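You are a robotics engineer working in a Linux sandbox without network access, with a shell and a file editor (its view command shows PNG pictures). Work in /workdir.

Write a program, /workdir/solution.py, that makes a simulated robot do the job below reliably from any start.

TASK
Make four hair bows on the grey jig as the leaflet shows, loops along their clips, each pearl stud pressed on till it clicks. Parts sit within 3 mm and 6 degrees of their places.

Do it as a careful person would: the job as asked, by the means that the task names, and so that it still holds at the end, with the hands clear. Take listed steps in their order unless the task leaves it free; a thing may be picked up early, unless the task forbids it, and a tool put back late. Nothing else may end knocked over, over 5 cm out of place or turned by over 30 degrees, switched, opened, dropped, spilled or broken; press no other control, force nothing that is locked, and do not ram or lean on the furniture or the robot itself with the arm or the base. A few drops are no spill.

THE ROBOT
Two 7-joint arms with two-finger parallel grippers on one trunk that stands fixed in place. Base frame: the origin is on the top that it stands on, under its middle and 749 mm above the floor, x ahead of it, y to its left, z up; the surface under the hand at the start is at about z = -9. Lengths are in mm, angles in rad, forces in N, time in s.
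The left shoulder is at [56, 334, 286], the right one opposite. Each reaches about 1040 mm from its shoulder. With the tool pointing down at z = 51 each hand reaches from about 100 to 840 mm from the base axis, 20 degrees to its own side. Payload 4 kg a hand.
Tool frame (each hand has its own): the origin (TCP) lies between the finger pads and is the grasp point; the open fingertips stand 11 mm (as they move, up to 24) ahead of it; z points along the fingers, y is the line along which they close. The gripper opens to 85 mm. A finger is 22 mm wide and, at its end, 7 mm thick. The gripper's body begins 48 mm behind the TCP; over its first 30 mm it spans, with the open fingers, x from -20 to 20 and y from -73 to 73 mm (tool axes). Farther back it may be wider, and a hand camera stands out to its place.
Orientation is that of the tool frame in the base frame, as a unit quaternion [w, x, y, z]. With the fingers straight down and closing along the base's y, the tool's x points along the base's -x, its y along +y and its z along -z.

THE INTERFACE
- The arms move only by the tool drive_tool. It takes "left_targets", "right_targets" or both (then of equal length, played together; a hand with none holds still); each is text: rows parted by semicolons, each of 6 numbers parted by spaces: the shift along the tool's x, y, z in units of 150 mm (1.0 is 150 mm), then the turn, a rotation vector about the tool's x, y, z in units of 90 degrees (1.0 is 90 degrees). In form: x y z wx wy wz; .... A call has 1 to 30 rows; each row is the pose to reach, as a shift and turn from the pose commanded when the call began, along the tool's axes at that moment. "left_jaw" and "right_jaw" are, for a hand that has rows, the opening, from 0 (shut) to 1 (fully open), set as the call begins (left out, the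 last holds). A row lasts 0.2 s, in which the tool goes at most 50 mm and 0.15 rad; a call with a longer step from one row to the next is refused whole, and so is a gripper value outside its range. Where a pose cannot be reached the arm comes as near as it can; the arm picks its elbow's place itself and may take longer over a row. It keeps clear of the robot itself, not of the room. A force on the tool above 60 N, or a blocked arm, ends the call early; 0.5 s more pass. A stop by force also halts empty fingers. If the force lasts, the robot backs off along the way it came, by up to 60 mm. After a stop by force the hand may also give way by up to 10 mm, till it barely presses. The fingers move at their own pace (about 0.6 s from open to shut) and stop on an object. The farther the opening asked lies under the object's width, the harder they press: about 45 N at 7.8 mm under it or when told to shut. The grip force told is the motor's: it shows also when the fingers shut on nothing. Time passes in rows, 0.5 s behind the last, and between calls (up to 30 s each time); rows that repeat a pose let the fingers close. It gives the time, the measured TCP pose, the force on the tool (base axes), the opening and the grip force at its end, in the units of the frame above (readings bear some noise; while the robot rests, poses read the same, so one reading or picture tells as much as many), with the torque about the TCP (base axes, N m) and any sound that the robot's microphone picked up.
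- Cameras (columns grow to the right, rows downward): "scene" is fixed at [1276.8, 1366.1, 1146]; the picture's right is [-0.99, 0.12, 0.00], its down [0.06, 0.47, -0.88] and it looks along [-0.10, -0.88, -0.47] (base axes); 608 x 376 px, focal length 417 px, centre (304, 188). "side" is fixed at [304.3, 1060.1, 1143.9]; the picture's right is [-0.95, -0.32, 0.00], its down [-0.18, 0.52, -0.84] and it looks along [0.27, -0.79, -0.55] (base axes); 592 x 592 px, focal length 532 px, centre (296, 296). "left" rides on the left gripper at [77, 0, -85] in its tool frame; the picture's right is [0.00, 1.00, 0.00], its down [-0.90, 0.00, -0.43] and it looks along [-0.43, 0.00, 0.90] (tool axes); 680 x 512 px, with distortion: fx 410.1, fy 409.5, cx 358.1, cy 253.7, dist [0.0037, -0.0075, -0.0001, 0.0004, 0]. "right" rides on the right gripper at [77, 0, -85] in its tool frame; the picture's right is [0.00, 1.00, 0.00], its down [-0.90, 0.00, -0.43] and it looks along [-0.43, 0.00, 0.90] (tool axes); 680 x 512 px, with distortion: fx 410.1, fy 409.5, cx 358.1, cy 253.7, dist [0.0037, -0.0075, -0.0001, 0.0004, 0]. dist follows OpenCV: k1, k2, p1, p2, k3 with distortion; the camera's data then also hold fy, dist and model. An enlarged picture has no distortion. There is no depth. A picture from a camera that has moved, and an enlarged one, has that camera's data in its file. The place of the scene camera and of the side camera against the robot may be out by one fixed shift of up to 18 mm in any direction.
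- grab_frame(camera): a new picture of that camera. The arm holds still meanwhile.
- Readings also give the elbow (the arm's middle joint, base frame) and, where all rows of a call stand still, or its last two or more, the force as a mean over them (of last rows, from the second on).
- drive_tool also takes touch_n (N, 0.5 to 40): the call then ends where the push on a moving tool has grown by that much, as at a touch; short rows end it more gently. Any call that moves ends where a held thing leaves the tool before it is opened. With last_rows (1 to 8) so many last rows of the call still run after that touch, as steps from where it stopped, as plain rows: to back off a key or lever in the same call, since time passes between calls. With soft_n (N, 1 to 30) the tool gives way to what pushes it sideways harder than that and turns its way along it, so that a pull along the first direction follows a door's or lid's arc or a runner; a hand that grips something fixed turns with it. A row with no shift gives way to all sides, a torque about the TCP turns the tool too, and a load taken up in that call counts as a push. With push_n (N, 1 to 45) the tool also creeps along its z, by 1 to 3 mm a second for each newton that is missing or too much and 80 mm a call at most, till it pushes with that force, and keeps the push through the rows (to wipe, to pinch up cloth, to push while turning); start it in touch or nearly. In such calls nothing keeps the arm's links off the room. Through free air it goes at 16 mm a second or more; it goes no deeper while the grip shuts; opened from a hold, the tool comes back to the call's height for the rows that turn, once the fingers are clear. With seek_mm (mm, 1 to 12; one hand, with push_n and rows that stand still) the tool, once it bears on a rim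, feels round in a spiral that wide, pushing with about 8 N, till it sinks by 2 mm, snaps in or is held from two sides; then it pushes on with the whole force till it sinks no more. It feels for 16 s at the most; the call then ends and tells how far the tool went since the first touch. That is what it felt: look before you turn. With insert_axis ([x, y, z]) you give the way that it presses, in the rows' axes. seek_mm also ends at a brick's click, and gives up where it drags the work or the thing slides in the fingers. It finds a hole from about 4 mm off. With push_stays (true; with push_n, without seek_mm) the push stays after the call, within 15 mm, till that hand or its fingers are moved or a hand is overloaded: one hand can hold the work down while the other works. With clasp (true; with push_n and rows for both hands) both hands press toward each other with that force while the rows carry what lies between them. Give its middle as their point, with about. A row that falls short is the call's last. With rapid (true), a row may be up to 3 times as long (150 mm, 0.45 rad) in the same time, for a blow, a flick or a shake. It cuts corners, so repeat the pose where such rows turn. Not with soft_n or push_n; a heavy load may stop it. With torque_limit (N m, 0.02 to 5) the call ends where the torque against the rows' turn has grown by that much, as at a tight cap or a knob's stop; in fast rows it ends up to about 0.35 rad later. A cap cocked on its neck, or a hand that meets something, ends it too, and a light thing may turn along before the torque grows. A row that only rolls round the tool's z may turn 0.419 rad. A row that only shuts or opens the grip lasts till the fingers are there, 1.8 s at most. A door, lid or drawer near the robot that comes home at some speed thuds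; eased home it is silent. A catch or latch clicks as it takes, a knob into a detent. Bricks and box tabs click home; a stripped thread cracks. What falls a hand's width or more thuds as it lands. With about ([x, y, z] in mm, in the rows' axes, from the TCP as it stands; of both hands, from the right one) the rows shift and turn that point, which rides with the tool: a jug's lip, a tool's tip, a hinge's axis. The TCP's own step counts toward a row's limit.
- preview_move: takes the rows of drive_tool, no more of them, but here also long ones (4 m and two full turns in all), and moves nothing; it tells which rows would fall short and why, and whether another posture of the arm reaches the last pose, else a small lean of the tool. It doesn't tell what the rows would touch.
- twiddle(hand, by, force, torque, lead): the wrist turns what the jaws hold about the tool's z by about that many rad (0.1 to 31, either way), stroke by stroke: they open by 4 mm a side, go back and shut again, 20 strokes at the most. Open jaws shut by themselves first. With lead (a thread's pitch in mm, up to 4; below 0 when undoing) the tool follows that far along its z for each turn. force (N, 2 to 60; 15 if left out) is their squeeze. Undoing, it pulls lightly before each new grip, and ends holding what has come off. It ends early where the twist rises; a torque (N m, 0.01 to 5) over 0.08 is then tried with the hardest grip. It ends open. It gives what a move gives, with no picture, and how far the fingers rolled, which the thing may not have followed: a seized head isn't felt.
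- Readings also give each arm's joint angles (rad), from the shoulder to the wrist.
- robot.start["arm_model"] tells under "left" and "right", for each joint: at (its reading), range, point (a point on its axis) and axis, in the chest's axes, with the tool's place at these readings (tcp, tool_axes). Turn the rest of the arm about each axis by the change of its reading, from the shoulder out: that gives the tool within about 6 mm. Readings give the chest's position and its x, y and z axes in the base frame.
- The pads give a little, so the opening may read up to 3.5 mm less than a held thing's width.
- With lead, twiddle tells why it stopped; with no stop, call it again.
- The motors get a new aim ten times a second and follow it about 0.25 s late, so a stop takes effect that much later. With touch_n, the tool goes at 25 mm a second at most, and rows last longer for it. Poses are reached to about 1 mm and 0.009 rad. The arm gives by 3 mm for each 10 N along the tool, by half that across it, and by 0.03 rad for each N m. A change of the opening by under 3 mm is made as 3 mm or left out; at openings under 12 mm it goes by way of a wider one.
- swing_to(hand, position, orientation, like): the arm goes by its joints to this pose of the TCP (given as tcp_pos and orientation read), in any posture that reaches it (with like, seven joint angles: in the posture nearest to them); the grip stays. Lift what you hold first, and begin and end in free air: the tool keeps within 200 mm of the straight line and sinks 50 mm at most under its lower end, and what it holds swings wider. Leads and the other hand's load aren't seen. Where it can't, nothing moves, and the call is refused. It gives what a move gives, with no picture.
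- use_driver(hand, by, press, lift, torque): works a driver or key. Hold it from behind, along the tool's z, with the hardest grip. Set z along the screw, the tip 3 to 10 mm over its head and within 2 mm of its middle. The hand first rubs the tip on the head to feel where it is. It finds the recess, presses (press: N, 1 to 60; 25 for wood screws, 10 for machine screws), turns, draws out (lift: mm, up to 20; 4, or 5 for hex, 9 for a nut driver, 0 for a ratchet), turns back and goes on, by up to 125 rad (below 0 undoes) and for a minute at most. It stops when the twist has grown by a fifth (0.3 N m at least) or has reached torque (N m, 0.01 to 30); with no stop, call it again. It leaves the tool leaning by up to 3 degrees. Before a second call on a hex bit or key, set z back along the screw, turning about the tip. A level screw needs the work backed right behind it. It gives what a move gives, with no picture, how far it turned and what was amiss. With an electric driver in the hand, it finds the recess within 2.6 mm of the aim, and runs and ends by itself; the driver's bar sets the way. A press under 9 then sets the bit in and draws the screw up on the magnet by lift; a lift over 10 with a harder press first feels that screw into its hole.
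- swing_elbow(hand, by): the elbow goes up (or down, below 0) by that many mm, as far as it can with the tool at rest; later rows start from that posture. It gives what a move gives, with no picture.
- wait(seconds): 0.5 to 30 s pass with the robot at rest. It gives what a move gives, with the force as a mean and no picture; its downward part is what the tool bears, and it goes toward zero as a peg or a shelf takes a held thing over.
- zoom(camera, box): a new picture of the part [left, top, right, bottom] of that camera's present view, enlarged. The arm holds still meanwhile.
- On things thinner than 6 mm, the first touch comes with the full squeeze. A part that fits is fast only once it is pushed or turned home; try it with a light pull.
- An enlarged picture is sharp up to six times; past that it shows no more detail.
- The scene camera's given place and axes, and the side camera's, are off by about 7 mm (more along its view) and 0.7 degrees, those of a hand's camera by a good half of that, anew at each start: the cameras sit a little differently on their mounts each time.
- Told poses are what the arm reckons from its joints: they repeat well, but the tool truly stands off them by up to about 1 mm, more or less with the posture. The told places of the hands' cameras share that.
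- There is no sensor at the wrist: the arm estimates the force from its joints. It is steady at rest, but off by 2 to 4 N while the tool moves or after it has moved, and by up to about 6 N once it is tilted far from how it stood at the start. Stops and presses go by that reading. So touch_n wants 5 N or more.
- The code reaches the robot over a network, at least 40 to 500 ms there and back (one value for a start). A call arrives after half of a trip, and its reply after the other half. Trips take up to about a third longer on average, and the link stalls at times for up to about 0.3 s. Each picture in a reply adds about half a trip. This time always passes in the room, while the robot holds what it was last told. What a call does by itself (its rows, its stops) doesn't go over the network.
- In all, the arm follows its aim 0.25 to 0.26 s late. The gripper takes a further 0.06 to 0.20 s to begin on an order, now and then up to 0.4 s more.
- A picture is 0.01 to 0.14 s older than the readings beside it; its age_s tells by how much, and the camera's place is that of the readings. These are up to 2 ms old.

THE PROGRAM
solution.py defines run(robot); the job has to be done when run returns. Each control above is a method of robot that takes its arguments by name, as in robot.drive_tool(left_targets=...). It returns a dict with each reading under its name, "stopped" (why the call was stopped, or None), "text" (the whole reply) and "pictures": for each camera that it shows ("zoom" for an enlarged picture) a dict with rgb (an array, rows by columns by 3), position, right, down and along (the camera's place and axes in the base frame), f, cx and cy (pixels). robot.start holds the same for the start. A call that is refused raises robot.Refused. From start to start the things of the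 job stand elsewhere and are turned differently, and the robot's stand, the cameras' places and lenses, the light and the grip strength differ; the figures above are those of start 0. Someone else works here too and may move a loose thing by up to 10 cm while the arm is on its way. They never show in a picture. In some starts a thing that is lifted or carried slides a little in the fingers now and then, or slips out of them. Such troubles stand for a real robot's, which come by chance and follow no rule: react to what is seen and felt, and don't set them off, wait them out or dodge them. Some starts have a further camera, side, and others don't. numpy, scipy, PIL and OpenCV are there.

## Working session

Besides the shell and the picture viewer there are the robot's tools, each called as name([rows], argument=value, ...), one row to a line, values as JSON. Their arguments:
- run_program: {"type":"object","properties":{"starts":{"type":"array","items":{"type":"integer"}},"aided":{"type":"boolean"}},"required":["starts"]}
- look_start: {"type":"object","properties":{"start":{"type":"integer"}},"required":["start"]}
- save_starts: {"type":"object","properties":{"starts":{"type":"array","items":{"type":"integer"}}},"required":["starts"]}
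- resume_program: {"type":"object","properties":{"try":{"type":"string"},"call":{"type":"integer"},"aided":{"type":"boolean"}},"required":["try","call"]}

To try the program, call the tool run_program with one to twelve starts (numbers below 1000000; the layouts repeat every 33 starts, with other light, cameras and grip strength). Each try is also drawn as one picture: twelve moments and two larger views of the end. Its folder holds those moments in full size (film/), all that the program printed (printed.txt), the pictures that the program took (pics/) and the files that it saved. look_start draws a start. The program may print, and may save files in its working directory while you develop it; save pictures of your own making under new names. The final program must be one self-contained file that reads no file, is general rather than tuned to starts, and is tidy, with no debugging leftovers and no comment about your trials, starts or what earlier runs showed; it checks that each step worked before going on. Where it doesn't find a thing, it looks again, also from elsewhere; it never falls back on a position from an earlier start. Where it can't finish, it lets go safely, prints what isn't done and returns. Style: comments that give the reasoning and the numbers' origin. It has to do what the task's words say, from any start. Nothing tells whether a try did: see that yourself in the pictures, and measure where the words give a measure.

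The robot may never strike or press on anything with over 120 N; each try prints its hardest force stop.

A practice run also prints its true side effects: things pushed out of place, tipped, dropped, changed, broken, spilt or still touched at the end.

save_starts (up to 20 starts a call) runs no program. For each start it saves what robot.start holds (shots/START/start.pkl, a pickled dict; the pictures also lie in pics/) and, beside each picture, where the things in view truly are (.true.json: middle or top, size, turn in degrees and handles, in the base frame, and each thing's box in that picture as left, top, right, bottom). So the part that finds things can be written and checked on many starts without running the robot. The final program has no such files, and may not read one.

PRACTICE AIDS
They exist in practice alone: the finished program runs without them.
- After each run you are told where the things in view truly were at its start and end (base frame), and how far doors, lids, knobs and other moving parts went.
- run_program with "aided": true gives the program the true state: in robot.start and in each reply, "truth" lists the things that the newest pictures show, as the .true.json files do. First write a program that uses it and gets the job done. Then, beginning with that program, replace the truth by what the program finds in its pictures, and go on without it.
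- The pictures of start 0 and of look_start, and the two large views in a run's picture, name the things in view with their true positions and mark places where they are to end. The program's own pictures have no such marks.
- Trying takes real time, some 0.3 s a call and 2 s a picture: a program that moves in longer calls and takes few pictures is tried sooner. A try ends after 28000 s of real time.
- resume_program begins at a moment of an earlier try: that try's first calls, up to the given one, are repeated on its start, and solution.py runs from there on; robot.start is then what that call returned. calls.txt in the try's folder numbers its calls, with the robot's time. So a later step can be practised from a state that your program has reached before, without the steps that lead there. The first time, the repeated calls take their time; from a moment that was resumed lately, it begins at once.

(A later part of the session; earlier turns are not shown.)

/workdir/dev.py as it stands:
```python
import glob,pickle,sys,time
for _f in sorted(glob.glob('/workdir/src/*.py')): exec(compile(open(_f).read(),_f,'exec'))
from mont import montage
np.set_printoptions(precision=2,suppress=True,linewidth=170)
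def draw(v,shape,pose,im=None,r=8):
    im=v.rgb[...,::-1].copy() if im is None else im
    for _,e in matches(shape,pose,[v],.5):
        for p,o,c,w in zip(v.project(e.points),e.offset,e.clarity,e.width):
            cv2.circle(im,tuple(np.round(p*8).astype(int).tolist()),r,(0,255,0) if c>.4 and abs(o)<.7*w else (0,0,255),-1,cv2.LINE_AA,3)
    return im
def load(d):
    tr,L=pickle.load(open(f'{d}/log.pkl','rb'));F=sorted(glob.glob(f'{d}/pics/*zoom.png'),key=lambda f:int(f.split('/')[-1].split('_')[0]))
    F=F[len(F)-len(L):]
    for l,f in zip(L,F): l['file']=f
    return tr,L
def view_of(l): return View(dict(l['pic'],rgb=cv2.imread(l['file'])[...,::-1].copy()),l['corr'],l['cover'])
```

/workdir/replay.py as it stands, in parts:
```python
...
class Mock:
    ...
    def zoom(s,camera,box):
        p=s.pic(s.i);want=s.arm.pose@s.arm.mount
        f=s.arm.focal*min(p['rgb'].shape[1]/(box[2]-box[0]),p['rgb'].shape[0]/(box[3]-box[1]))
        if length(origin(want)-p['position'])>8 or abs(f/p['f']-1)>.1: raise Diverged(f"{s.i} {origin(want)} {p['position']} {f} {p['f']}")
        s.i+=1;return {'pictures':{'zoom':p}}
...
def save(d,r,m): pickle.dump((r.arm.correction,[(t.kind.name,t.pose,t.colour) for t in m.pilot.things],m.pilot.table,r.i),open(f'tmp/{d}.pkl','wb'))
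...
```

run_program(starts=[32,1010,2011,3012,4013,5014,6015,7016,8017,9018,10019,11020])

```text
start 32: the program ran to its end; ended at 1097 s after 930 calls; force stops 0; side effects: none; picture: runs/035_start32/film.png
truly, at the start (base frame, mm): bow jig middle [425.0, -19.0, 3.0], turned -52.0 degrees; bow clip middle [620.0, -319.0, 21.0], turned -29.0 degrees; large ribbon loop middle [651.0, -163.0, 6.0], turned 125.0 degrees; small ribbon loop middle [281.0, 142.0, 5.0], turned 135.0 degrees; bow clip middle [647.0, -277.0, 21.0], turned -71.0 degrees; large ribbon loop middle [697.0, -127.0, 6.0], turned 127.0 degrees; small ribbon loop middle [237.0, 105.0, 5.0], turned 132.0 degrees; bow clip middle [766.0, -413.0, 13.0], turned 73.0 degrees; large ribbon loop middle [465.0, -422.0, -2.0], turned -162.0 degrees; small ribbon loop middle [384.0, 223.0, 5.0], turned -54.0 degrees; bow clip middle [743.0, -208.0, 21.0], turned -44.0 degrees; large ribbon loop middle [573.0, -194.0, 6.0], turned 135.0 degrees; small ribbon loop middle [332.0, 168.0, 5.0], turned 138.0 degrees; pearl stud middle [159.0, 118.0, 0.0], turned -98.0 degrees; pearl stud middle [175.0, 187.0, 8.0], turned -39.0 degrees; pearl stud middle [264.0, 292.0, 8.0], turned 102.0 degrees
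truly, at the end (base frame, mm): bow jig middle [425.0, -19.0, 3.0], turned -52.0 degrees; bow clip middle [490.0, -41.0, 29.0], turned -52.0 degrees; large ribbon loop middle [359.0, 3.0, 26.0], turned -51.0 degrees; small ribbon loop middle [359.0, 4.0, 36.0], turned 126.0 degrees; bow clip middle [359.0, 3.0, 29.0], turned -52.0 degrees; large ribbon loop middle [431.0, -88.0, 26.0], turned 128.0 degrees; small ribbon loop middle [430.0, -88.0, 36.0], turned -53.0 degrees; bow clip middle [431.0, -88.0, 29.0], turned 128.0 degrees; large ribbon loop middle [419.0, 49.0, 26.0], turned -51.0 degrees; small ribbon loop middle [419.0, 49.0, 36.0], turned -50.0 degrees; bow clip middle [419.0, 50.0, 29.0], turned -52.0 degrees; large ribbon loop middle [491.0, -42.0, 26.0], turned 130.0 degrees; small ribbon loop middle [490.0, -41.0, 36.0], turned -53.0 degrees; pearl stud middle [419.0, 50.0, 50.0], turned -90.0 degrees; pearl stud middle [490.0, -41.0, 50.0], turned -89.0 degrees; pearl stud middle [431.0, -88.0, 50.0], turned 31.0 degrees
The large loop for bow 3: it isn't under the fingers
All four bows are made.

start 1010: the program ran to its end; ended at 1370 s after 963 calls; force stops 0; side effects: none; picture: runs/035_start1010/film.png
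truly, at the start (base frame, mm): bow jig middle [425.0, -54.0, 6.0], turned 128.0 degrees; bow clip middle [599.0, -391.0, 24.0], turned -68.0 degrees; large ribbon loop middle [623.0, -207.0, 9.0], turned 123.0 degrees; small ribbon loop middle [422.0, 249.0, 0.0], turned -106.0 degrees; bow clip middle [645.0, -336.0, 24.0], turned 127.0 degrees; large ribbon loop middle [670.0, -173.0, 9.0], turned 125.0 degrees; small ribbon loop middle [231.0, 99.0, 8.0], turned 130.0 degrees; bow clip middle [692.0, -301.0, 24.0], turned 125.0 degrees; large ribbon loop middle [530.0, -275.0, 9.0], turned 127.0 degrees; small ribbon loop middle [339.0, 229.0, 8.0], turned 102.0 degrees; bow clip middle [739.0, -267.0, 24.0], turned 123.0 degrees; large ribbon loop middle [576.0, -241.0, 9.0], turned 129.0 degrees; small ribbon loop middle [299.0, 166.0, 8.0], turned -168.0 degrees; pearl stud middle [295.0, 263.0, 11.0], turned -128.0 degrees; pearl stud middle [250.0, 207.0, 11.0], turned -92.0 degrees; pearl stud middle [205.0, 235.0, 11.0], turned 26.0 degrees
truly, at the end (base frame, mm): bow jig middle [425.0, -54.0, 6.0], turned 128.0 degrees; bow clip middle [431.0, -123.0, 32.0], turned -52.0 degrees; large ribbon loop middle [492.0, -76.0, 29.0], turned 129.0 degrees; small ribbon loop middle [491.0, -76.0, 39.0], turned 128.0 degrees; bow clip middle [359.0, -32.0, 32.0], turned 128.0 degrees; large ribbon loop middle [419.0, 15.0, 29.0], turned -53.0 degrees; small ribbon loop middle [419.0, 15.0, 39.0], turned 129.0 degrees; bow clip middle [419.0, 15.0, 32.0], turned 128.0 degrees; large ribbon loop middle [431.0, -123.0, 29.0], turned 129.0 degrees; small ribbon loop middle [431.0, -124.0, 39.0], turned -52.0 degrees; bow clip middle [491.0, -76.0, 32.0], turned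 128.0 degrees; large ribbon loop middle [360.0, -32.0, 29.0], turned -51.0 degrees; small ribbon loop middle [359.0, -32.0, 39.0], turned -53.0 degrees; pearl stud middle [419.0, 15.0, 53.0], turned -149.0 degrees; pearl stud middle [359.0, -32.0, 53.0], turned -113.0 degrees; pearl stud middle [491.0, -76.0, 53.0], turned -25.0 degrees
All four bows are made.

start 2011: the program ran to its end; ended at 941 s after 872 calls; force stops 0; side effects: none; picture: runs/035_start2011/film.png
truly, at the start (base frame, mm): bow jig middle [431.0, 6.0, 3.0], turned 52.0 degrees; bow clip middle [562.0, -461.0, 13.0], turned 78.0 degrees; large ribbon loop middle [659.0, -177.0, 6.0], turned 135.0 degrees; small ribbon loop middle [253.0, 134.0, 6.0], turned 143.0 degrees; bow clip middle [706.0, -299.0, 21.0], turned 139.0 degrees; large ribbon loop middle [698.0, -134.0, 6.0], turned 137.0 degrees; small ribbon loop middle [214.0, 91.0, 6.0], turned 140.0 degrees; bow clip middle [734.0, -236.0, 21.0], turned -166.0 degrees; large ribbon loop middle [581.0, -263.0, 6.0], turned 139.0 degrees; small ribbon loop middle [312.0, 243.0, 6.0], turned -173.0 degrees; bow clip middle [665.0, -44.0, 13.0], turned 165.0 degrees; large ribbon loop middle [620.0, -220.0, 6.0], turned 141.0 degrees; small ribbon loop middle [292.0, 177.0, 6.0], turned 134.0 degrees; pearl stud middle [154.0, 177.0, 8.0], turned 76.0 degrees; pearl stud middle [249.0, 258.0, 8.0], turned 160.0 degrees; pearl stud middle [190.0, 143.0, 8.0], turned -88.0 degrees
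truly, at the end (base frame, mm): bow jig middle [431.0, 6.0, 3.0], turned 52.0 degrees; bow clip middle [365.0, -16.0, 29.0], turned 52.0 degrees; large ribbon loop middle [424.0, -64.0, 26.0], turned -129.0 degrees; small ribbon loop middle [424.0, -64.0, 37.0], turned 52.0 degrees; bow clip middle [425.0, -63.0, 29.0], turned -128.0 degrees; large ribbon loop middle [496.0, 28.0, 26.0], turned -129.0 degrees; small ribbon loop middle [496.0, 28.0, 37.0], turned 52.0 degrees; bow clip middle [496.0, 28.0, 29.0], turned -128.0 degrees; large ribbon loop middle [365.0, -16.0, 26.0], turned -129.0 degrees; small ribbon loop middle [365.0, -16.0, 37.0], turned -128.0 degrees; bow clip middle [436.0, 75.0, 29.0], turned -128.0 degrees; large ribbon loop middle [436.0, 75.0, 26.0], turned -128.0 degrees; small ribbon loop middle [436.0, 75.0, 37.0], turned 53.0 degrees; pearl stud middle [425.0, -63.0, 50.0], turned 38.0 degrees; pearl stud middle [365.0, -16.0, 50.0], turned 122.0 degrees; pearl stud middle [436.0, 75.0, 50.0], turned -128.0 degrees
All four bows are made.

start 3012: the program ran to its end; ended at 1623 s after 1009 calls; force stops 0; side effects: none; picture: runs/035_start3012/film.png
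truly, at the start (base frame, mm): bow jig middle [491.0, -32.0, 7.0], turned 140.0 degrees; bow clip middle [560.0, -371.0, 17.0], turned -115.0 degrees; large ribbon loop middle [707.0, -111.0, 10.0], turned 137.0 degrees; small ribbon loop middle [329.0, 121.0, 9.0], turned 7.0 degrees; bow clip middle [732.0, -187.0, 25.0], turned 50.0 degrees; large ribbon loop middle [744.0, -66.0, 10.0], turned 139.0 degrees; small ribbon loop middle [247.0, 82.0, 9.0], turned 144.0 degrees; bow clip middle [782.0, -186.0, 25.0], turned 60.0 degrees; large ribbon loop middle [633.0, -200.0, 10.0], turned 141.0 degrees; small ribbon loop middle [393.0, 197.0, 10.0], turned -129.0 degrees; bow clip middle [834.0, -141.0, 25.0], turned 137.0 degrees; large ribbon loop middle [670.0, -155.0, 10.0], turned 143.0 degrees; small ribbon loop middle [316.0, 223.0, 9.0], turned -133.0 degrees; pearl stud middle [212.0, 205.0, 12.0], turned -146.0 degrees; pearl stud middle [419.0, 258.0, 4.0], turned -174.0 degrees; pearl stud middle [247.0, 237.0, 12.0], turned 151.0 degrees
truly, at the end (base frame, mm): bow jig middle [491.0, -32.0, 7.0], turned 140.0 degrees; bow clip middle [511.0, -99.0, 33.0], turned -40.0 degrees; large ribbon loop middle [560.0, -40.0, 30.0], turned 140.0 degrees; small ribbon loop middle [561.0, -40.0, 40.0], turned -39.0 degrees; bow clip middle [423.0, -24.0, 33.0], turned 140.0 degrees; large ribbon loop middle [472.0, 34.0, 30.0], turned 140.0 degrees; small ribbon loop middle [472.0, 35.0, 40.0], turned -41.0 degrees; bow clip middle [472.0, 34.0, 33.0], turned 140.0 degrees; large ribbon loop middle [512.0, -99.0, 30.0], turned 140.0 degrees; small ribbon loop middle [512.0, -99.0, 40.0], turned 140.0 degrees; bow clip middle [560.0, -40.0, 33.0], turned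 140.0 degrees; large ribbon loop middle [423.0, -23.0, 30.0], turned 139.0 degrees; small ribbon loop middle [423.0, -24.0, 40.0], turned 141.0 degrees; pearl stud middle [511.0, -99.0, 54.0], turned 174.0 degrees; pearl stud middle [423.0, -24.0, 54.0], turned 12.0 degrees; pearl stud middle [472.0, 34.0, 54.0], turned 176.0 degrees
All four bows are made.

start 4013: the program ran to its end; ended at 1094 s after 893 calls; force stops 0; side effects: none; picture: runs/035_start4013/film.png
truly, at the start (base frame, mm): bow jig middle [425.0, -54.0, 6.0], turned 128.0 degrees; bow clip middle [599.0, -391.0, 24.0], turned -68.0 degrees; large ribbon loop middle [623.0, -207.0, 9.0], turned 123.0 degrees; small ribbon loop middle [422.0, 249.0, 0.0], turned -106.0 degrees; bow clip middle [645.0, -336.0, 24.0], turned 127.0 degrees; large ribbon loop middle [670.0, -173.0, 9.0], turned 125.0 degrees; small ribbon loop middle [231.0, 99.0, 8.0], turned 130.0 degrees; bow clip middle [692.0, -301.0, 24.0], turned 125.0 degrees; large ribbon loop middle [530.0, -275.0, 9.0], turned 127.0 degrees; small ribbon loop middle [339.0, 229.0, 8.0], turned 102.0 degrees; bow clip middle [739.0, -267.0, 24.0], turned 123.0 degrees; large ribbon loop middle [576.0, -241.0, 9.0], turned 129.0 degrees; small ribbon loop middle [299.0, 166.0, 8.0], turned -168.0 degrees; pearl stud middle [295.0, 263.0, 11.0], turned -128.0 degrees; pearl stud middle [250.0, 207.0, 11.0], turned -92.0 degrees; pearl stud middle [327.0, 333.0, 3.0], turned 33.0 degrees
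truly, at the end (base frame, mm): bow jig middle [425.0, -54.0, 6.0], turned 128.0 degrees; bow clip middle [431.0, -123.0, 32.0], turned -52.0 degrees; large ribbon loop middle [490.0, -75.0, 29.0], turned 128.0 degrees; small ribbon loop middle [491.0, -75.0, 39.0], turned 130.0 degrees; bow clip middle [359.0, -32.0, 32.0], turned 128.0 degrees; large ribbon loop middle [419.0, 16.0, 29.0], turned -52.0 degrees; small ribbon loop middle [419.0, 16.0, 39.0], turned 128.0 degrees; bow clip middle [418.0, 16.0, 32.0], turned 128.0 degrees; large ribbon loop middle [431.0, -124.0, 29.0], turned 128.0 degrees; small ribbon loop middle [431.0, -123.0, 39.0], turned -52.0 degrees; bow clip middle [491.0, -75.0, 32.0], turned 128.0 degrees; large ribbon loop middle [359.0, -31.0, 29.0], turned -51.0 degrees; small ribbon loop middle [359.0, -32.0, 39.0], turned -52.0 degrees; pearl stud middle [418.0, 16.0, 53.0], turned -139.0 degrees; pearl stud middle [359.0, -32.0, 53.0], turned -113.0 degrees; pearl stud middle [491.0, -75.0, 53.0], turned -26.0 degrees
All four bows are made.

start 5014: the program ran to its end; ended at 1532 s after 1277 calls; force stops 0; side effects: none; picture: runs/035_start5014/film.png
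truly, at the start (base frame, mm): bow jig middle [431.0, 6.0, 3.0], turned 52.0 degrees; bow clip middle [562.0, -460.0, 13.0], turned 78.0 degrees; large ribbon loop middle [659.0, -177.0, 6.0], turned 135.0 degrees; small ribbon loop middle [253.0, 134.0, 6.0], turned 143.0 degrees; bow clip middle [706.0, -299.0, 21.0], turned 139.0 degrees; large ribbon loop middle [698.0, -134.0, 6.0], turned 137.0 degrees; small ribbon loop middle [214.0, 91.0, 6.0], turned 140.0 degrees; bow clip middle [734.0, -236.0, 21.0], turned -166.0 degrees; large ribbon loop middle [581.0, -263.0, 6.0], turned 139.0 degrees; small ribbon loop middle [312.0, 243.0, 6.0], turned -173.0 degrees; bow clip middle [665.0, -44.0, 13.0], turned 165.0 degrees; large ribbon loop middle [620.0, -220.0, 6.0], turned 141.0 degrees; small ribbon loop middle [292.0, 177.0, 6.0], turned 134.0 degrees; pearl stud middle [154.0, 177.0, 8.0], turned 76.0 degrees; pearl stud middle [249.0, 258.0, 8.0], turned 160.0 degrees; pearl stud middle [190.0, 143.0, 8.0], turned -88.0 degrees
truly, at the end (base frame, mm): bow jig middle [431.0, 6.0, 3.0], turned 52.0 degrees; bow clip middle [366.0, -16.0, 29.0], turned 52.0 degrees; large ribbon loop middle [426.0, -63.0, 26.0], turned -128.0 degrees; small ribbon loop middle [426.0, -63.0, 37.0], turned 52.0 degrees; bow clip middle [426.0, -63.0, 29.0], turned -128.0 degrees; large ribbon loop middle [498.0, 28.0, 26.0], turned -129.0 degrees; small ribbon loop middle [498.0, 29.0, 37.0], turned 50.0 degrees; bow clip middle [497.0, 29.0, 29.0], turned -128.0 degrees; large ribbon loop middle [367.0, -16.0, 26.0], turned -128.0 degrees; small ribbon loop middle [366.0, -16.0, 37.0], turned -126.0 degrees; bow clip middle [437.0, 76.0, 29.0], turned -128.0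 degrees; large ribbon loop middle [438.0, 76.0, 26.0], turned -128.0 degrees; small ribbon loop middle [438.0, 75.0, 37.0], turned 52.0 degrees; pearl stud middle [426.0, -63.0, 50.0], turned 38.0 degrees; pearl stud middle [366.0, -16.0, 50.0], turned 121.0 degrees; pearl stud middle [437.0, 76.0, 50.0], turned -126.0 degrees
The clip for bow 1: stopped in row 5 (right hand): the held thing left the tool; the commanded pose is now the measured one
The clip for bow 3: it doesn't go down in its place
Freeing the hand: stopped in row 9 (right hand): the held thing left the tool; the commanded pose is now the measured one
The last check for bow 1: the stud has clicked, but the bow doesn't sit right
The last check for bow 1: the stud has clicked, but the bow doesn't sit right
The last check for bow 1: the stud has clicked, but the bow doesn't sit right
The last check for bow 1: the stud has clicked, but the bow doesn't sit right
The last check for bow 1: the stud has clicked, but the bow doesn't sit right
The last check for bow 1: the stud has clicked, but the bow doesn't sit right
The last check for bow 1: the stud has clicked, but the bow doesn't sit right
The last check for bow 1: the stud has clicked, but the bow doesn't sit right
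The last check for bow 1: the stud has clicked, but the bow doesn't sit right
The last check for bow 1: the stud has clicked, but the bow doesn't sit right
The last check for bow 1: the stud has clicked, but the bow doesn't sit right
The last check for bow 1: the stud has clicked, but the bow doesn't sit right
The last check for bow 1: the stud has clicked, but the bow doesn't sit right
Not done: all from the last check for bow 1 on.

start 6015: the program ran to its end; ended at 1018 s after 901 calls; force stops 0; side effects: none; picture: runs/035_start6015/film.png
truly, at the start (base frame, mm): bow jig middle [491.0, -32.0, 7.0], turned 140.0 degrees; bow clip middle [560.0, -371.0, 17.0], turned -115.0 degrees; large ribbon loop middle [707.0, -111.0, 10.0], turned 137.0 degrees; small ribbon loop middle [329.0, 121.0, 9.0], turned 7.0 degrees; bow clip middle [732.0, -187.0, 25.0], turned 50.0 degrees; large ribbon loop middle [744.0, -66.0, 10.0], turned 139.0 degrees; small ribbon loop middle [247.0, 82.0, 9.0], turned 144.0 degrees; bow clip middle [782.0, -186.0, 25.0], turned 60.0 degrees; large ribbon loop middle [633.0, -200.0, 10.0], turned 141.0 degrees; small ribbon loop middle [393.0, 197.0, 10.0], turned -129.0 degrees; bow clip middle [834.0, -141.0, 25.0], turned 137.0 degrees; large ribbon loop middle [670.0, -155.0, 10.0], turned 143.0 degrees; small ribbon loop middle [316.0, 223.0, 9.0], turned -133.0 degrees; pearl stud middle [212.0, 205.0, 12.0], turned -146.0 degrees; pearl stud middle [251.0, 178.0, 12.0], turned 52.0 degrees; pearl stud middle [419.0, 258.0, 4.0], turned -174.0 degrees
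truly, at the end (base frame, mm): bow jig middle [492.0, -32.0, 7.0], turned 140.0 degrees; bow clip middle [512.0, -98.0, 33.0], turned -40.0 degrees; large ribbon loop middle [560.0, -40.0, 30.0], turned 140.0 degrees; small ribbon loop middle [561.0, -40.0, 40.0], turned -39.0 degrees; bow clip middle [423.0, -23.0, 33.0], turned 140.0 degrees; large ribbon loop middle [473.0, 35.0, 30.0], turned 140.0 degrees; small ribbon loop middle [472.0, 34.0, 40.0], turned -39.0 degrees; bow clip middle [472.0, 35.0, 33.0], turned 140.0 degrees; large ribbon loop middle [512.0, -98.0, 30.0], turned 139.0 degrees; small ribbon loop middle [512.0, -98.0, 40.0], turned 139.0 degrees; bow clip middle [561.0, -40.0, 33.0], turned 140.0 degrees; large ribbon loop middle [423.0, -24.0, 30.0], turned 139.0 degrees; small ribbon loop middle [424.0, -23.0, 40.0], turned 138.0 degrees; pearl stud middle [512.0, -98.0, 54.0], turned 173.0 degrees; pearl stud middle [423.0, -23.0, 54.0], turned 12.0 degrees; pearl stud middle [472.0, 35.0, 54.0], turned 177.0 degrees
All four bows are made.

start 7016: the program ran to its end; ended at 1100 s after 869 calls; force stops 0; side effects: none; picture: runs/035_start7016/film.png
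truly, at the start (base frame, mm): bow jig middle [425.0, -54.0, 6.0], turned 128.0 degrees; bow clip middle [599.0, -391.0, 24.0], turned -68.0 degrees; large ribbon loop middle [623.0, -207.0, 9.0], turned 123.0 degrees; small ribbon loop middle [421.0, 248.0, 0.0], turned -104.0 degrees; bow clip middle [645.0, -336.0, 24.0], turned 127.0 degrees; large ribbon loop middle [670.0, -173.0, 9.0], turned 125.0 degrees; small ribbon loop middle [231.0, 99.0, 8.0], turned 130.0 degrees; bow clip middle [692.0, -301.0, 24.0], turned 125.0 degrees; large ribbon loop middle [530.0, -275.0, 9.0], turned 127.0 degrees; small ribbon loop middle [339.0, 229.0, 8.0], turned 102.0 degrees; large ribbon loop middle [576.0, -241.0, 9.0], turned 129.0 degrees; small ribbon loop middle [299.0, 166.0, 8.0], turned -168.0 degrees; pearl stud middle [295.0, 263.0, 11.0], turned -128.0 degrees; pearl stud middle [250.0, 207.0, 11.0], turned -92.0 degrees; pearl stud middle [205.0, 235.0, 11.0], turned 26.0 degrees; pearl stud middle [327.0, 333.0, 3.0], turned 33.0 degrees
truly, at the end (base frame, mm): bow jig middle [425.0, -54.0, 6.0], turned 128.0 degrees; bow clip middle [432.0, -123.0, 32.0], turned -52.0 degrees; large ribbon loop middle [492.0, -76.0, 29.0], turned 129.0 degrees; small ribbon loop middle [492.0, -76.0, 39.0], turned 130.0 degrees; bow clip middle [360.0, -32.0, 32.0], turned 128.0 degrees; large ribbon loop middle [419.0, 16.0, 29.0], turned -52.0 degrees; small ribbon loop middle [419.0, 16.0, 39.0], turned 128.0 degrees; bow clip middle [419.0, 15.0, 32.0], turned 128.0 degrees; large ribbon loop middle [432.0, -123.0, 29.0], turned 128.0 degrees; small ribbon loop middle [432.0, -123.0, 39.0], turned -52.0 degrees; bow clip middle [491.0, -76.0, 32.0], turned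 128.0 degrees; large ribbon loop middle [360.0, -32.0, 29.0], turned -52.0 degrees; small ribbon loop middle [360.0, -32.0, 39.0], turned -50.0 degrees; pearl stud middle [419.0, 15.0, 53.0], turned -149.0 degrees; pearl stud middle [360.0, -32.0, 53.0], turned -113.0 degrees; pearl stud middle [491.0, -76.0, 53.0], turned -25.0 degrees
All four bows are made.

start 8017: the program ran to its end; ended at 1075 s after 951 calls; force stops 0; side effects: none; picture: runs/035_start8017/film.png
truly, at the start (base frame, mm): bow jig middle [431.0, 6.0, 3.0], turned 52.0 degrees; bow clip middle [562.0, -460.0, 13.0], turned 78.0 degrees; large ribbon loop middle [659.0, -177.0, 6.0], turned 135.0 degrees; small ribbon loop middle [253.0, 134.0, 6.0], turned 143.0 degrees; bow clip middle [706.0, -299.0, 21.0], turned 139.0 degrees; large ribbon loop middle [698.0, -134.0, 6.0], turned 137.0 degrees; small ribbon loop middle [214.0, 91.0, 6.0], turned 140.0 degrees; bow clip middle [734.0, -236.0, 21.0], turned -166.0 degrees; large ribbon loop middle [581.0, -263.0, 6.0], turned 139.0 degrees; small ribbon loop middle [312.0, 243.0, 6.0], turned -173.0 degrees; bow clip middle [665.0, -44.0, 13.0], turned 165.0 degrees; large ribbon loop middle [620.0, -220.0, 6.0], turned 141.0 degrees; small ribbon loop middle [292.0, 177.0, 6.0], turned 134.0 degrees; pearl stud middle [154.0, 177.0, 8.0], turned 76.0 degrees; pearl stud middle [249.0, 258.0, 8.0], turned 160.0 degrees; pearl stud middle [335.0, 320.0, 0.0], turned -6.0 degrees
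truly, at the end (base frame, mm): bow jig middle [431.0, 6.0, 3.0], turned 52.0 degrees; bow clip middle [366.0, -16.0, 29.0], turned 52.0 degrees; large ribbon loop middle [426.0, -63.0, 26.0], turned -128.0 degrees; small ribbon loop middle [425.0, -64.0, 37.0], turned 51.0 degrees; bow clip middle [426.0, -63.0, 29.0], turned -128.0 degrees; large ribbon loop middle [498.0, 29.0, 26.0], turned -128.0 degrees; small ribbon loop middle [498.0, 28.0, 37.0], turned 52.0 degrees; bow clip middle [497.0, 29.0, 29.0], turned -128.0 degrees; large ribbon loop middle [366.0, -16.0, 26.0], turned -128.0 degrees; small ribbon loop middle [366.0, -16.0, 37.0], turned -128.0 degrees; bow clip middle [438.0, 75.0, 29.0], turned -128.0 degrees; large ribbon loop middle [438.0, 76.0, 26.0], turned -129.0 degrees; small ribbon loop middle [438.0, 76.0, 37.0], turned 52.0 degrees; pearl stud middle [426.0, -63.0, 50.0], turned 37.0 degrees; pearl stud middle [366.0, -16.0, 50.0], turned 122.0 degrees; pearl stud middle [438.0, 75.0, 50.0], turned -127.0 degrees
All four bows are made.

start 9018: the program ran to its end; ended at 1316 s after 1119 calls; force stops 0; side effects: none; picture: runs/035_start9018/film.png
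truly, at the start (base frame, mm): bow jig middle [491.0, -32.0, 7.0], turned 140.0 degrees; bow clip middle [560.0, -371.0, 17.0], turned -115.0 degrees; large ribbon loop middle [707.0, -111.0, 10.0], turned 137.0 degrees; small ribbon loop middle [329.0, 121.0, 9.0], turned 7.0 degrees; bow clip middle [732.0, -187.0, 25.0], turned 50.0 degrees; large ribbon loop middle [744.0, -66.0, 10.0], turned 139.0 degrees; small ribbon loop middle [247.0, 82.0, 9.0], turned 144.0 degrees; bow clip middle [782.0, -186.0, 25.0], turned 60.0 degrees; large ribbon loop middle [633.0, -200.0, 10.0], turned 141.0 degrees; small ribbon loop middle [393.0, 197.0, 10.0], turned -129.0 degrees; bow clip middle [834.0, -141.0, 25.0], turned 137.0 degrees; large ribbon loop middle [670.0, -155.0, 10.0], turned 143.0 degrees; small ribbon loop middle [316.0, 223.0, 9.0], turned -133.0 degrees; pearl stud middle [212.0, 205.0, 12.0], turned -146.0 degrees; pearl stud middle [251.0, 178.0, 12.0], turned 52.0 degrees; pearl stud middle [420.0, 258.0, 4.0], turned -174.0 degrees
truly, at the end (base frame, mm): bow jig middle [491.0, -32.0, 7.0], turned 140.0 degrees; bow clip middle [511.0, -99.0, 33.0], turned -40.0 degrees; large ribbon loop middle [559.0, -40.0, 30.0], turned 140.0 degrees; small ribbon loop middle [559.0, -40.0, 40.0], turned -41.0 degrees; bow clip middle [423.0, -24.0, 33.0], turned 140.0 degrees; large ribbon loop middle [472.0, 34.0, 30.0], turned 140.0 degrees; small ribbon loop middle [472.0, 35.0, 40.0], turned -41.0 degrees; bow clip middle [472.0, 34.0, 33.0], turned 140.0 degrees; large ribbon loop middle [511.0, -99.0, 30.0], turned 140.0 degrees; small ribbon loop middle [512.0, -99.0, 40.0], turned 140.0 degrees; bow clip middle [560.0, -40.0, 33.0], turned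 140.0 degrees; large ribbon loop middle [422.0, -24.0, 30.0], turned -40.0 degrees; small ribbon loop middle [422.0, -24.0, 40.0], turned 139.0 degrees; pearl stud middle [511.0, -99.0, 54.0], turned 174.0 degrees; pearl stud middle [423.0, -24.0, 54.0], turned 12.0 degrees; pearl stud middle [472.0, 34.0, 54.0], turned 176.0 degrees
The clip for bow 2: stopped in row 3 (right hand): the held thing left the tool; the commanded pose is now the measured one
The clip for bow 4: stopped in row 5 (right hand): the held thing left the tool; the commanded pose is now the measured one
The large loop for bow 1: stopped in row 4 (right hand): the held thing left the tool; the commanded pose is now the measured one
The large loop for bow 2: the fingers can't get at it
All four bows are made.

start 10019: the program ran to its end; ended at 1190 s after 965 calls; force stops 0; side effects: none; picture: runs/035_start10019/film.png
truly, at the start (base frame, mm): bow jig middle [425.0, -54.0, 6.0], turned 128.0 degrees; bow clip middle [599.0, -391.0, 24.0], turned -68.0 degrees; large ribbon loop middle [623.0, -207.0, 9.0], turned 123.0 degrees; small ribbon loop middle [422.0, 248.0, 0.0], turned -105.0 degrees; bow clip middle [645.0, -336.0, 24.0], turned 127.0 degrees; large ribbon loop middle [670.0, -173.0, 9.0], turned 125.0 degrees; small ribbon loop middle [231.0, 98.0, 8.0], turned 130.0 degrees; bow clip middle [692.0, -302.0, 24.0], turned 125.0 degrees; large ribbon loop middle [529.0, -276.0, 9.0], turned 127.0 degrees; small ribbon loop middle [339.0, 229.0, 8.0], turned 102.0 degrees; bow clip middle [739.0, -268.0, 24.0], turned 123.0 degrees; large ribbon loop middle [576.0, -241.0, 9.0], turned 129.0 degrees; small ribbon loop middle [299.0, 166.0,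 8.0], turned -168.0 degrees; pearl stud middle [295.0, 263.0, 11.0], turned -128.0 degrees; pearl stud middle [250.0, 207.0, 11.0], turned -92.0 degrees; pearl stud middle [205.0, 235.0, 11.0], turned 26.0 degrees
truly, at the end (base frame, mm): bow jig middle [425.0, -54.0, 6.0], turned 128.0 degrees; bow clip middle [431.0, -123.0, 32.0], turned -52.0 degrees; large ribbon loop middle [491.0, -76.0, 29.0], turned 128.0 degrees; small ribbon loop middle [490.0, -76.0, 39.0], turned 130.0 degrees; bow clip middle [359.0, -32.0, 32.0], turned 128.0 degrees; large ribbon loop middle [418.0, 16.0, 29.0], turned -52.0 degrees; small ribbon loop middle [419.0, 15.0, 39.0], turned 130.0 degrees; bow clip middle [419.0, 15.0, 32.0], turned 128.0 degrees; large ribbon loop middle [432.0, -123.0, 29.0], turned 128.0 degrees; small ribbon loop middle [432.0, -123.0, 39.0], turned -52.0 degrees; bow clip middle [491.0, -76.0, 32.0], turned 128.0 degrees; large ribbon loop middle [359.0, -32.0, 29.0], turned -52.0 degrees; small ribbon loop middle [360.0, -32.0, 39.0], turned -51.0 degrees; pearl stud middle [419.0, 15.0, 53.0], turned -149.0 degrees; pearl stud middle [359.0, -32.0, 53.0], turned -114.0 degrees; pearl stud middle [491.0, -76.0, 53.0], turned -25.0 degrees
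The large loop for bow 1: it isn't under the fingers
All four bows are made.

start 11020: the program ran to its end; ended at 1531 s after 1024 calls; force stops 0; side effects: none; picture: runs/035_start11020/film.png
truly, at the start (base frame, mm): bow jig middle [431.0, 6.0, 3.0], turned 52.0 degrees; large ribbon loop middle [659.0, -177.0, 6.0], turned 135.0 degrees; small ribbon loop middle [253.0, 134.0, 6.0], turned 143.0 degrees; bow clip middle [706.0, -299.0, 21.0], turned 139.0 degrees; large ribbon loop middle [698.0, -134.0, 6.0], turned 137.0 degrees; small ribbon loop middle [214.0, 91.0, 6.0], turned 140.0 degrees; bow clip middle [734.0, -236.0, 21.0], turned -166.0 degrees; large ribbon loop middle [581.0, -263.0, 6.0], turned 139.0 degrees; small ribbon loop middle [312.0, 243.0, 6.0], turned -173.0 degrees; bow clip middle [665.0, -44.0, 13.0], turned 165.0 degrees; large ribbon loop middle [620.0, -220.0, 6.0], turned 141.0 degrees; small ribbon loop middle [292.0, 177.0, 6.0], turned 134.0 degrees; pearl stud middle [154.0, 177.0, 8.0], turned 76.0 degrees; pearl stud middle [249.0, 258.0, 8.0], turned 160.0 degrees; pearl stud middle [190.0, 143.0, 8.0], turned -88.0 degrees; pearl stud middle [335.0, 320.0, 0.0], turned -6.0 degrees
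truly, at the end (base frame, mm): bow jig middle [431.0, 6.0, 3.0], turned 52.0 degrees; bow clip middle [426.0, -63.0, 29.0], turned 52.0 degrees; large ribbon loop middle [426.0, -62.0, 26.0], turned -128.0 degrees; small ribbon loop middle [425.0, -63.0, 37.0], turned 52.0 degrees; bow clip middle [366.0, -16.0, 29.0], turned -128.0 degrees; large ribbon loop middle [498.0, 28.0, 26.0], turned -128.0 degrees; small ribbon loop middle [498.0, 28.0, 37.0], turned 51.0 degrees; bow clip middle [497.0, 28.0, 29.0], turned -128.0 degrees; large ribbon loop middle [366.0, -16.0, 26.0], turned -127.0 degrees; small ribbon loop middle [366.0, -16.0, 37.0], turned -127.0 degrees; bow clip middle [437.0, 75.0, 29.0], turned -128.0 degrees; large ribbon loop middle [437.0, 76.0, 26.0], turned -129.0 degrees; small ribbon loop middle [437.0, 76.0, 37.0], turned 50.0 degrees; pearl stud middle [426.0, -63.0, 50.0], turned 38.0 degrees; pearl stud middle [366.0, -16.0, 50.0], turned 122.0 degrees; pearl stud middle [437.0, 75.0, 50.0], turned -127.0 degrees
The clip for bow 1: stopped in row 5 (right hand): the held thing left the tool; the commanded pose is now the measured one
The clip for bow 3: it doesn't go down in its place
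The large loop for bow 1: it isn't under the fingers
The large loop for bow 4: stopped in row 6 (right hand): the held thing left the tool; the commanded pose is now the measured one
All four bows are made.
```

save_starts(starts=[5014,11020,9018])

```text
shots/5014: start.pkl, pics/000_scene.true.json, pics/000_right.true.json, pics/000_left.true.json, pics/000_side.true.json
shots/11020: start.pkl, pics/000_scene.true.json, pics/000_right.true.json, pics/000_left.true.json, pics/000_side.true.json
shots/9018: start.pkl, pics/000_scene.true.json, pics/000_right.true.json, pics/000_left.true.json, pics/000_side.true.json
```

```bash
cd /workdir && cat replay.py | head -60; cat show.py; ls runs/035_start5014/pics | wc -l; ls runs/035_start5014/pics | sort -n | tail -4; cat devhook.py | head -70
```

```text
# replays the pictures of a clean run through the current source, up to the first divergence
from dev import *
import json,io
class Diverged(BaseException): pass
class Mock:
    class Refused(Exception): pass
    def __init__(s,d):
        s.d='runs/'+d;n=int(d.split('start')[1])
        s.start=pickle.load(open(f'shots/{n}/start.pkl','rb'))
        s.F=sorted(glob.glob(s.d+'/pics/*zoom.png'),key=lambda f:int(f.split('/')[-1].split('_')[0]));s.i=0;s.opening=85.
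    def pic(s,i):
        p=json.load(open(s.F[i][:-3]+'json'));p['rgb']=cv2.imread(s.F[i])[...,::-1].copy();return p
    def reply(s,pose):
        return {'right_orientation':np.roll(Rotation.from_matrix(pose[:3,:3]).as_quat(),1),'right_tcp_pos':origin(pose),'stopped':None,'text':'','right_joint angles':s.arm.posture(pose)[0],'right_opening':s.opening,'right_force':[0,0,0]}
    def drive_tool(s,right_targets,right_jaw=None,**k):
        r=np.array(right_targets.split(';')[-1].split(),float)
        if right_jaw is not None: s.opening=right_jaw*85
        return s.reply(s.arm.aim@frame(r[:3]*150,r[3:]*90*DEG))
    def swing_to(s,position,orientation,**k): return s.reply(frame(position,Rotation.from_quat(np.roll(orientation,-1)).as_rotvec()))
    def preview_move(s,**k): return {'text':''}
    def zoom(s,camera,box):
        p=s.pic(s.i);want=s.arm.pose@s.arm.mount
        f=s.arm.focal*min(p['rgb'].shape[1]/(box[2]-box[0]),p['rgb'].shape[0]/(box[3]-box[1]))
        if length(origin(want)-p['position'])>8 or abs(f/p['f']-1)>.1: raise Diverged(f"{s.i} {origin(want)} {p['position']} {f} {p['f']}")
        s.i+=1;return {'pictures':{'zoom':p}}
    def view(s,i):
        p=s.pic(i);s.arm.pose=camera_pose(p)@inverse(s.arm.mount)
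        fingers=[faces_of(apply(s.arm.pose,box_corners(b)*[1,sd,1])) for b in finger_boxes(85)+[[[-0.7],[0.7]]] for sd in (1,-1)]
        return View(p,s.arm.correction,fingers)
def T(*a): return ''
import dev;dev.T=T
def replay(d,quiet=True):
    r=Mock(d);r.arm=Arm(r,'right');m=Maker(r.arm);m.pilot.things.append(Thing(COLUMN,frame((56,334,0))))
    with contextlib.redirect_stdout(io.StringIO() if quiet else sys.stdout):
        try: m.prepare(0);e='done'
        except Diverged as x: e=x
    print(e,r.i)
    for t in m.pilot.things: print(t.kind.name,t.middle if t.kind in STEPS else origin(t.pose),round(bearing(t.pose[:,0])/DEG,1),round(tilt_of(t.pose)/DEG))
    return r,m
def save(d,r,m): pickle.dump((r.arm.correction,[(t.kind.name,t.pose,t.colour) for t in m.pilot.things],m.pilot.table,r.i),open(f'tmp/{d}.pkl','wb'))
def restore(d):
    r=Mock(d);r.arm=Arm(r,'right');m=Maker(r.arm);c,th,m.pilot.table,r.i=pickle.load(open(f'tmp/{d}.pkl','rb'));r.arm.correction[:]=c
    K={k.name:k for k in (*STEPS,JIG,BOARD,LEAFLET,COLUMN)};m.pilot.things+=[Thing(K[n],p,c) for n,p,c in th]
    jig=m.scout.jig=m.scout.known(JIG)[0];m.scout.leaflet=m.scout.known(LEAFLET)[0];m.scout.surveys=1
    m.bows=[Bow(i,frame(origin(jig.pose),bearing(jig.pose[:,0])*UP)@frame(n),[]) for i,n in enumerate(NESTS)]
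    return r,m
if __name__=='__main__':
    for d in sys.argv[1:]: save(d,*replay(d))
# show.py run_dir width cols [raw] n|a-b|tag ...
from dev import *
d,w,c,*A=sys.argv[1:];tr,L=load('runs/'+d);N=[];raw='raw' in A
for a in A:
    if a[0].isdigit(): r=list(map(int,a.split('-')));N+=range(r[0],r[-1]+1)
    else: N+=[i for i,l in enumerate(L) if l['tag']==a]
ims=[]
for n in N:
    v=view_of(L[n]);im=v.rgb[...,::-1].copy();best={}
    for name,pose,r,*_ in L[n]['fits']:
        if r>=best.get(name,(0,-1))[1]: best[name]=(pose,r)
    if not raw:
      for name,(pose,r) in best.items(): s=globals()[name];im=draw(v,getattr(s,'shape',s),pose,im,10)
    ims.append(im)
cv2.imwrite('tmp/m.png',montage(ims,int(c),int(w),[f"{n} {L[n]['tag']}" for n in N]))
666
1337_zoom.json
1337_zoom.png
1340_zoom.json
1340_zoom.png
# ---- dev only ----
import pickle, sys, time, traceback
LIMIT=globals().get("LIMIT",2200);LOG=[];_run=run;_picture=Arm.picture;_note=Arm.note;_follow=Arm.follow;_swing=Arm.swing;_can=Arm.can_follow
np.set_printoptions(precision=2,suppress=True,linewidth=200)
class _Robot:
    def __init__(s,r): s._r=r;s.start=r.start;s.Refused=r.Refused;s.last=None;s.t=0;s.n=0
    def __getattr__(s,k):
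        f=getattr(s._r,k)
        def g(**kw):
            s.n+=1
            if s.t>LIMIT or time.process_time()>LIMIT*.8: raise SystemExit('dev limit')
            try:o=f(**kw)
            except s.Refused as e: print('DBG refused',k,e);raise
            s.last=o;s.t=o.get('time',s.t)
            for l in o['text'].split('\n'):
                if l.startswith('heard') or ('stopped' in l and 'as much as was asked' not in l) or 'out of reach' in l or 'fall short' in l or 'would meet' in l: print('DBG !!',k,l[:260])
            return o
        return g
TRUTH=[]
def T(part,tool=None):
    """measured minus true"""
    c=[t for t in TRUTH if part.kind.name.split()[0] in t['name']]
    if not c: return ''
    t=min(c,key=lambda t:length(t['centre']-part.middle));d=part.middle-t['centre']
    if length(d)>25: return 'T?'
    if tool is not None: d=d@tool[:3,:3]
    return 'T%s yaw %.1f tilt %d'%(d.round(1),wrap(bearing(part.pose[:,0])/DEG-t['yaw'],180) if part.kind.period else 0,t.get('tilt',0))
def picture(self,point,radius):
    v=_picture(self,point,radius);TRUTH[:]=self.robot.last.get('truth') or [];f=sys._getframe(1)
    while f.f_code.co_name in('look','<listcomp>','<genexpr>'): f=f.f_back
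    v.n=len(LOG);o=self.robot.last
    LOG.append(dict(tag=f.f_code.co_name,pic={k:x for k,x in o['pictures']['zoom'].items() if k!='rgb'},cover=v.cover,corr=self.correction,point=np.array(point),tool=self.pose,truth=o.get('truth'),t=self.robot.t,call=self.robot.n,fits=[]))
    return v
Arm.picture=picture
_agreement=agreement
def agreement(shape,pose,views,piece=None):
    r=_agreement(shape,pose,views,piece)
    if 1:
        name=[k for k,x in globals().items() if x is shape or getattr(x,'shape',None) is shape];name=name[0] if name else 'LARGE' if shape.radius>36 else 'SMALL'
        for v in views: LOG[v.n]['fits'].append((name,pose,r))
    return r
def swing(self,tool):
    q=self.joints;_swing(self,tool);print('DBG swing',q,self.joints,self.robot.last['stopped'] or '')
Arm.swing=swing
class _Out:
    def __init__(s,r,out): s.f=open('log.txt','w');s.r=r;s.out=out;s.buf=''
    def write(s,x):
        s.buf+=x
        if s.buf.endswith('\n'):
            if not s.buf.startswith('DBG'):
                s.k=getattr(s,'k',0)+1
                if s.k<5 or not s.buf.startswith('The '): s.out.write(s.buf[:100].rstrip()+'\n')
            s.f.write('%6.1f #%d %s'%(s.r.t,len(LOG)-1,s.buf.replace('DBG ','')));s.buf='';s.f.flush()
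    def flush(s): pass
def run(robot):
    if not {'left','right'}<=set(robot.start['pictures']):
        w=robot.wait(seconds=1)
        robot.start=dict(robot.start,**dict(w,pictures={c:robot.grab_frame(camera=c)["pictures"][c] for c in('left','right')}))
    r=_Robot(robot);out=sys.stdout;sys.stdout=_Out(r,out);t0=time.process_time()
    try:_run(r)
    except Exception: print('DBG',traceback.format_exc());raise
    finally:
        print('DBG cpu',time.process_time()-t0);sys.stdout=out;pickle.dump((robot.start.get('truth'),LOG),open('log.pkl','wb'))
```

```bash
cd /workdir && cat > pm.py <<'EOF'
# pm.py run w cols from to [step]: montage of a clean run's pictures by their index
import sys,glob,json
from PIL import Image,ImageDraw
d,w,c,a,b,*st=sys.argv[1:];w,c=int(w),int(c)
F=sorted(glob.glob(f'runs/{d}/pics/*zoom.png'),key=lambda f:int(f.split('/')[-1].split('_')[0]))
I=list(range(len(F)))[int(a):int(b) or None:int(st[0]) if st else 1]
M=Image.new('RGB',(w*c,w*-(-len(I)//c)))
for k,i in enumerate(I):
    im=Image.open(F[i]).convert('RGB');im.thumbnail((w,w));ImageDraw.Draw(im).text((3,3),f"{i} c{F[i].split('/')[-1].split('_')[0]}",fill=(255,255,0));M.paste(im,(w*(k%c),w*(k//c)))
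M.save('tmp/m.png')
EOF
python pm.py 035_start5014 380 4 -12 0
```

```text
(no output)
```

View /workdir/tmp/m.png

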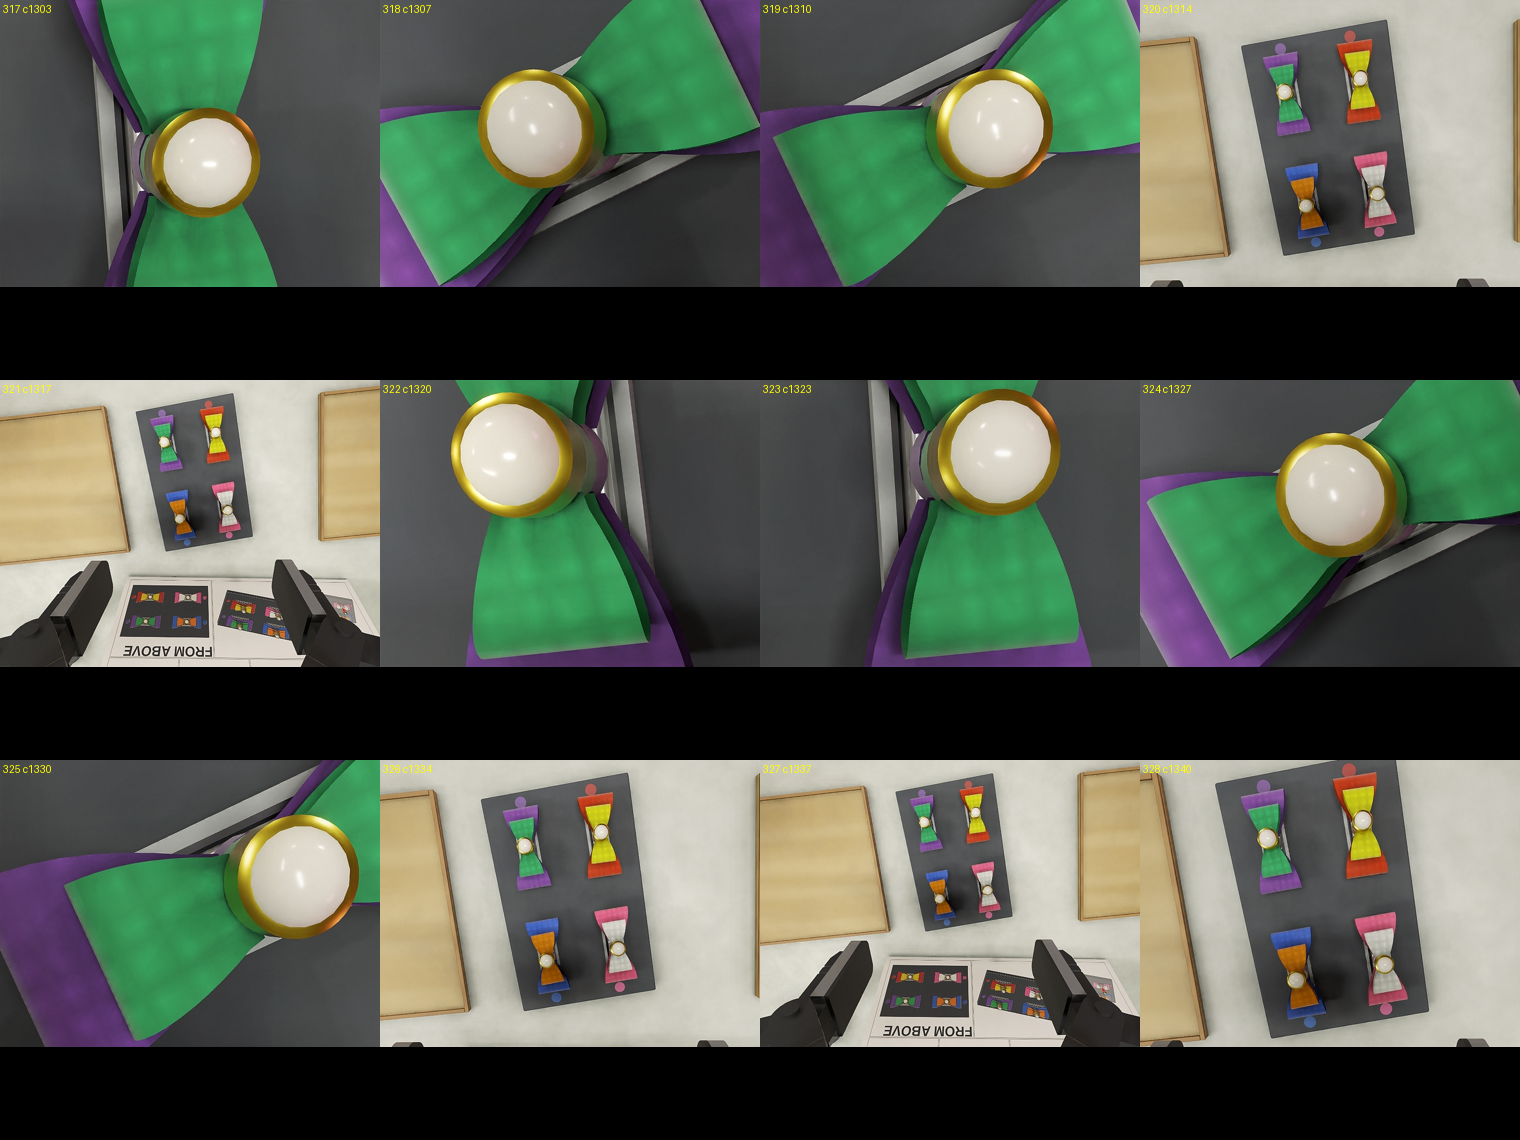

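```bash
cd /workdir && export OMP_NUM_THREADS=1 && (python replay.py 035_start5014 | head -5 & python replay.py 035_start11020 | head -5; wait); python pm.py 035_start5014 200 8 222 270
```

```text
done 64
column [ 56. 334.   0.] 0.0 0
jig [430.54   5.46   7.58] 51.9 0
leaflet [ 342.   -177.61   -4.54] 130.8 0
board [238.72 184.22  -8.44] 48.0 0
done 70
column [ 56. 334.   0.] 0.0 0
jig [431.79   7.22   8.39] 52.0 0
leaflet [ 343.43 -175.45   -4.05] 130.8 0
board [239.96 186.55  -7.49] 48.0 0
```

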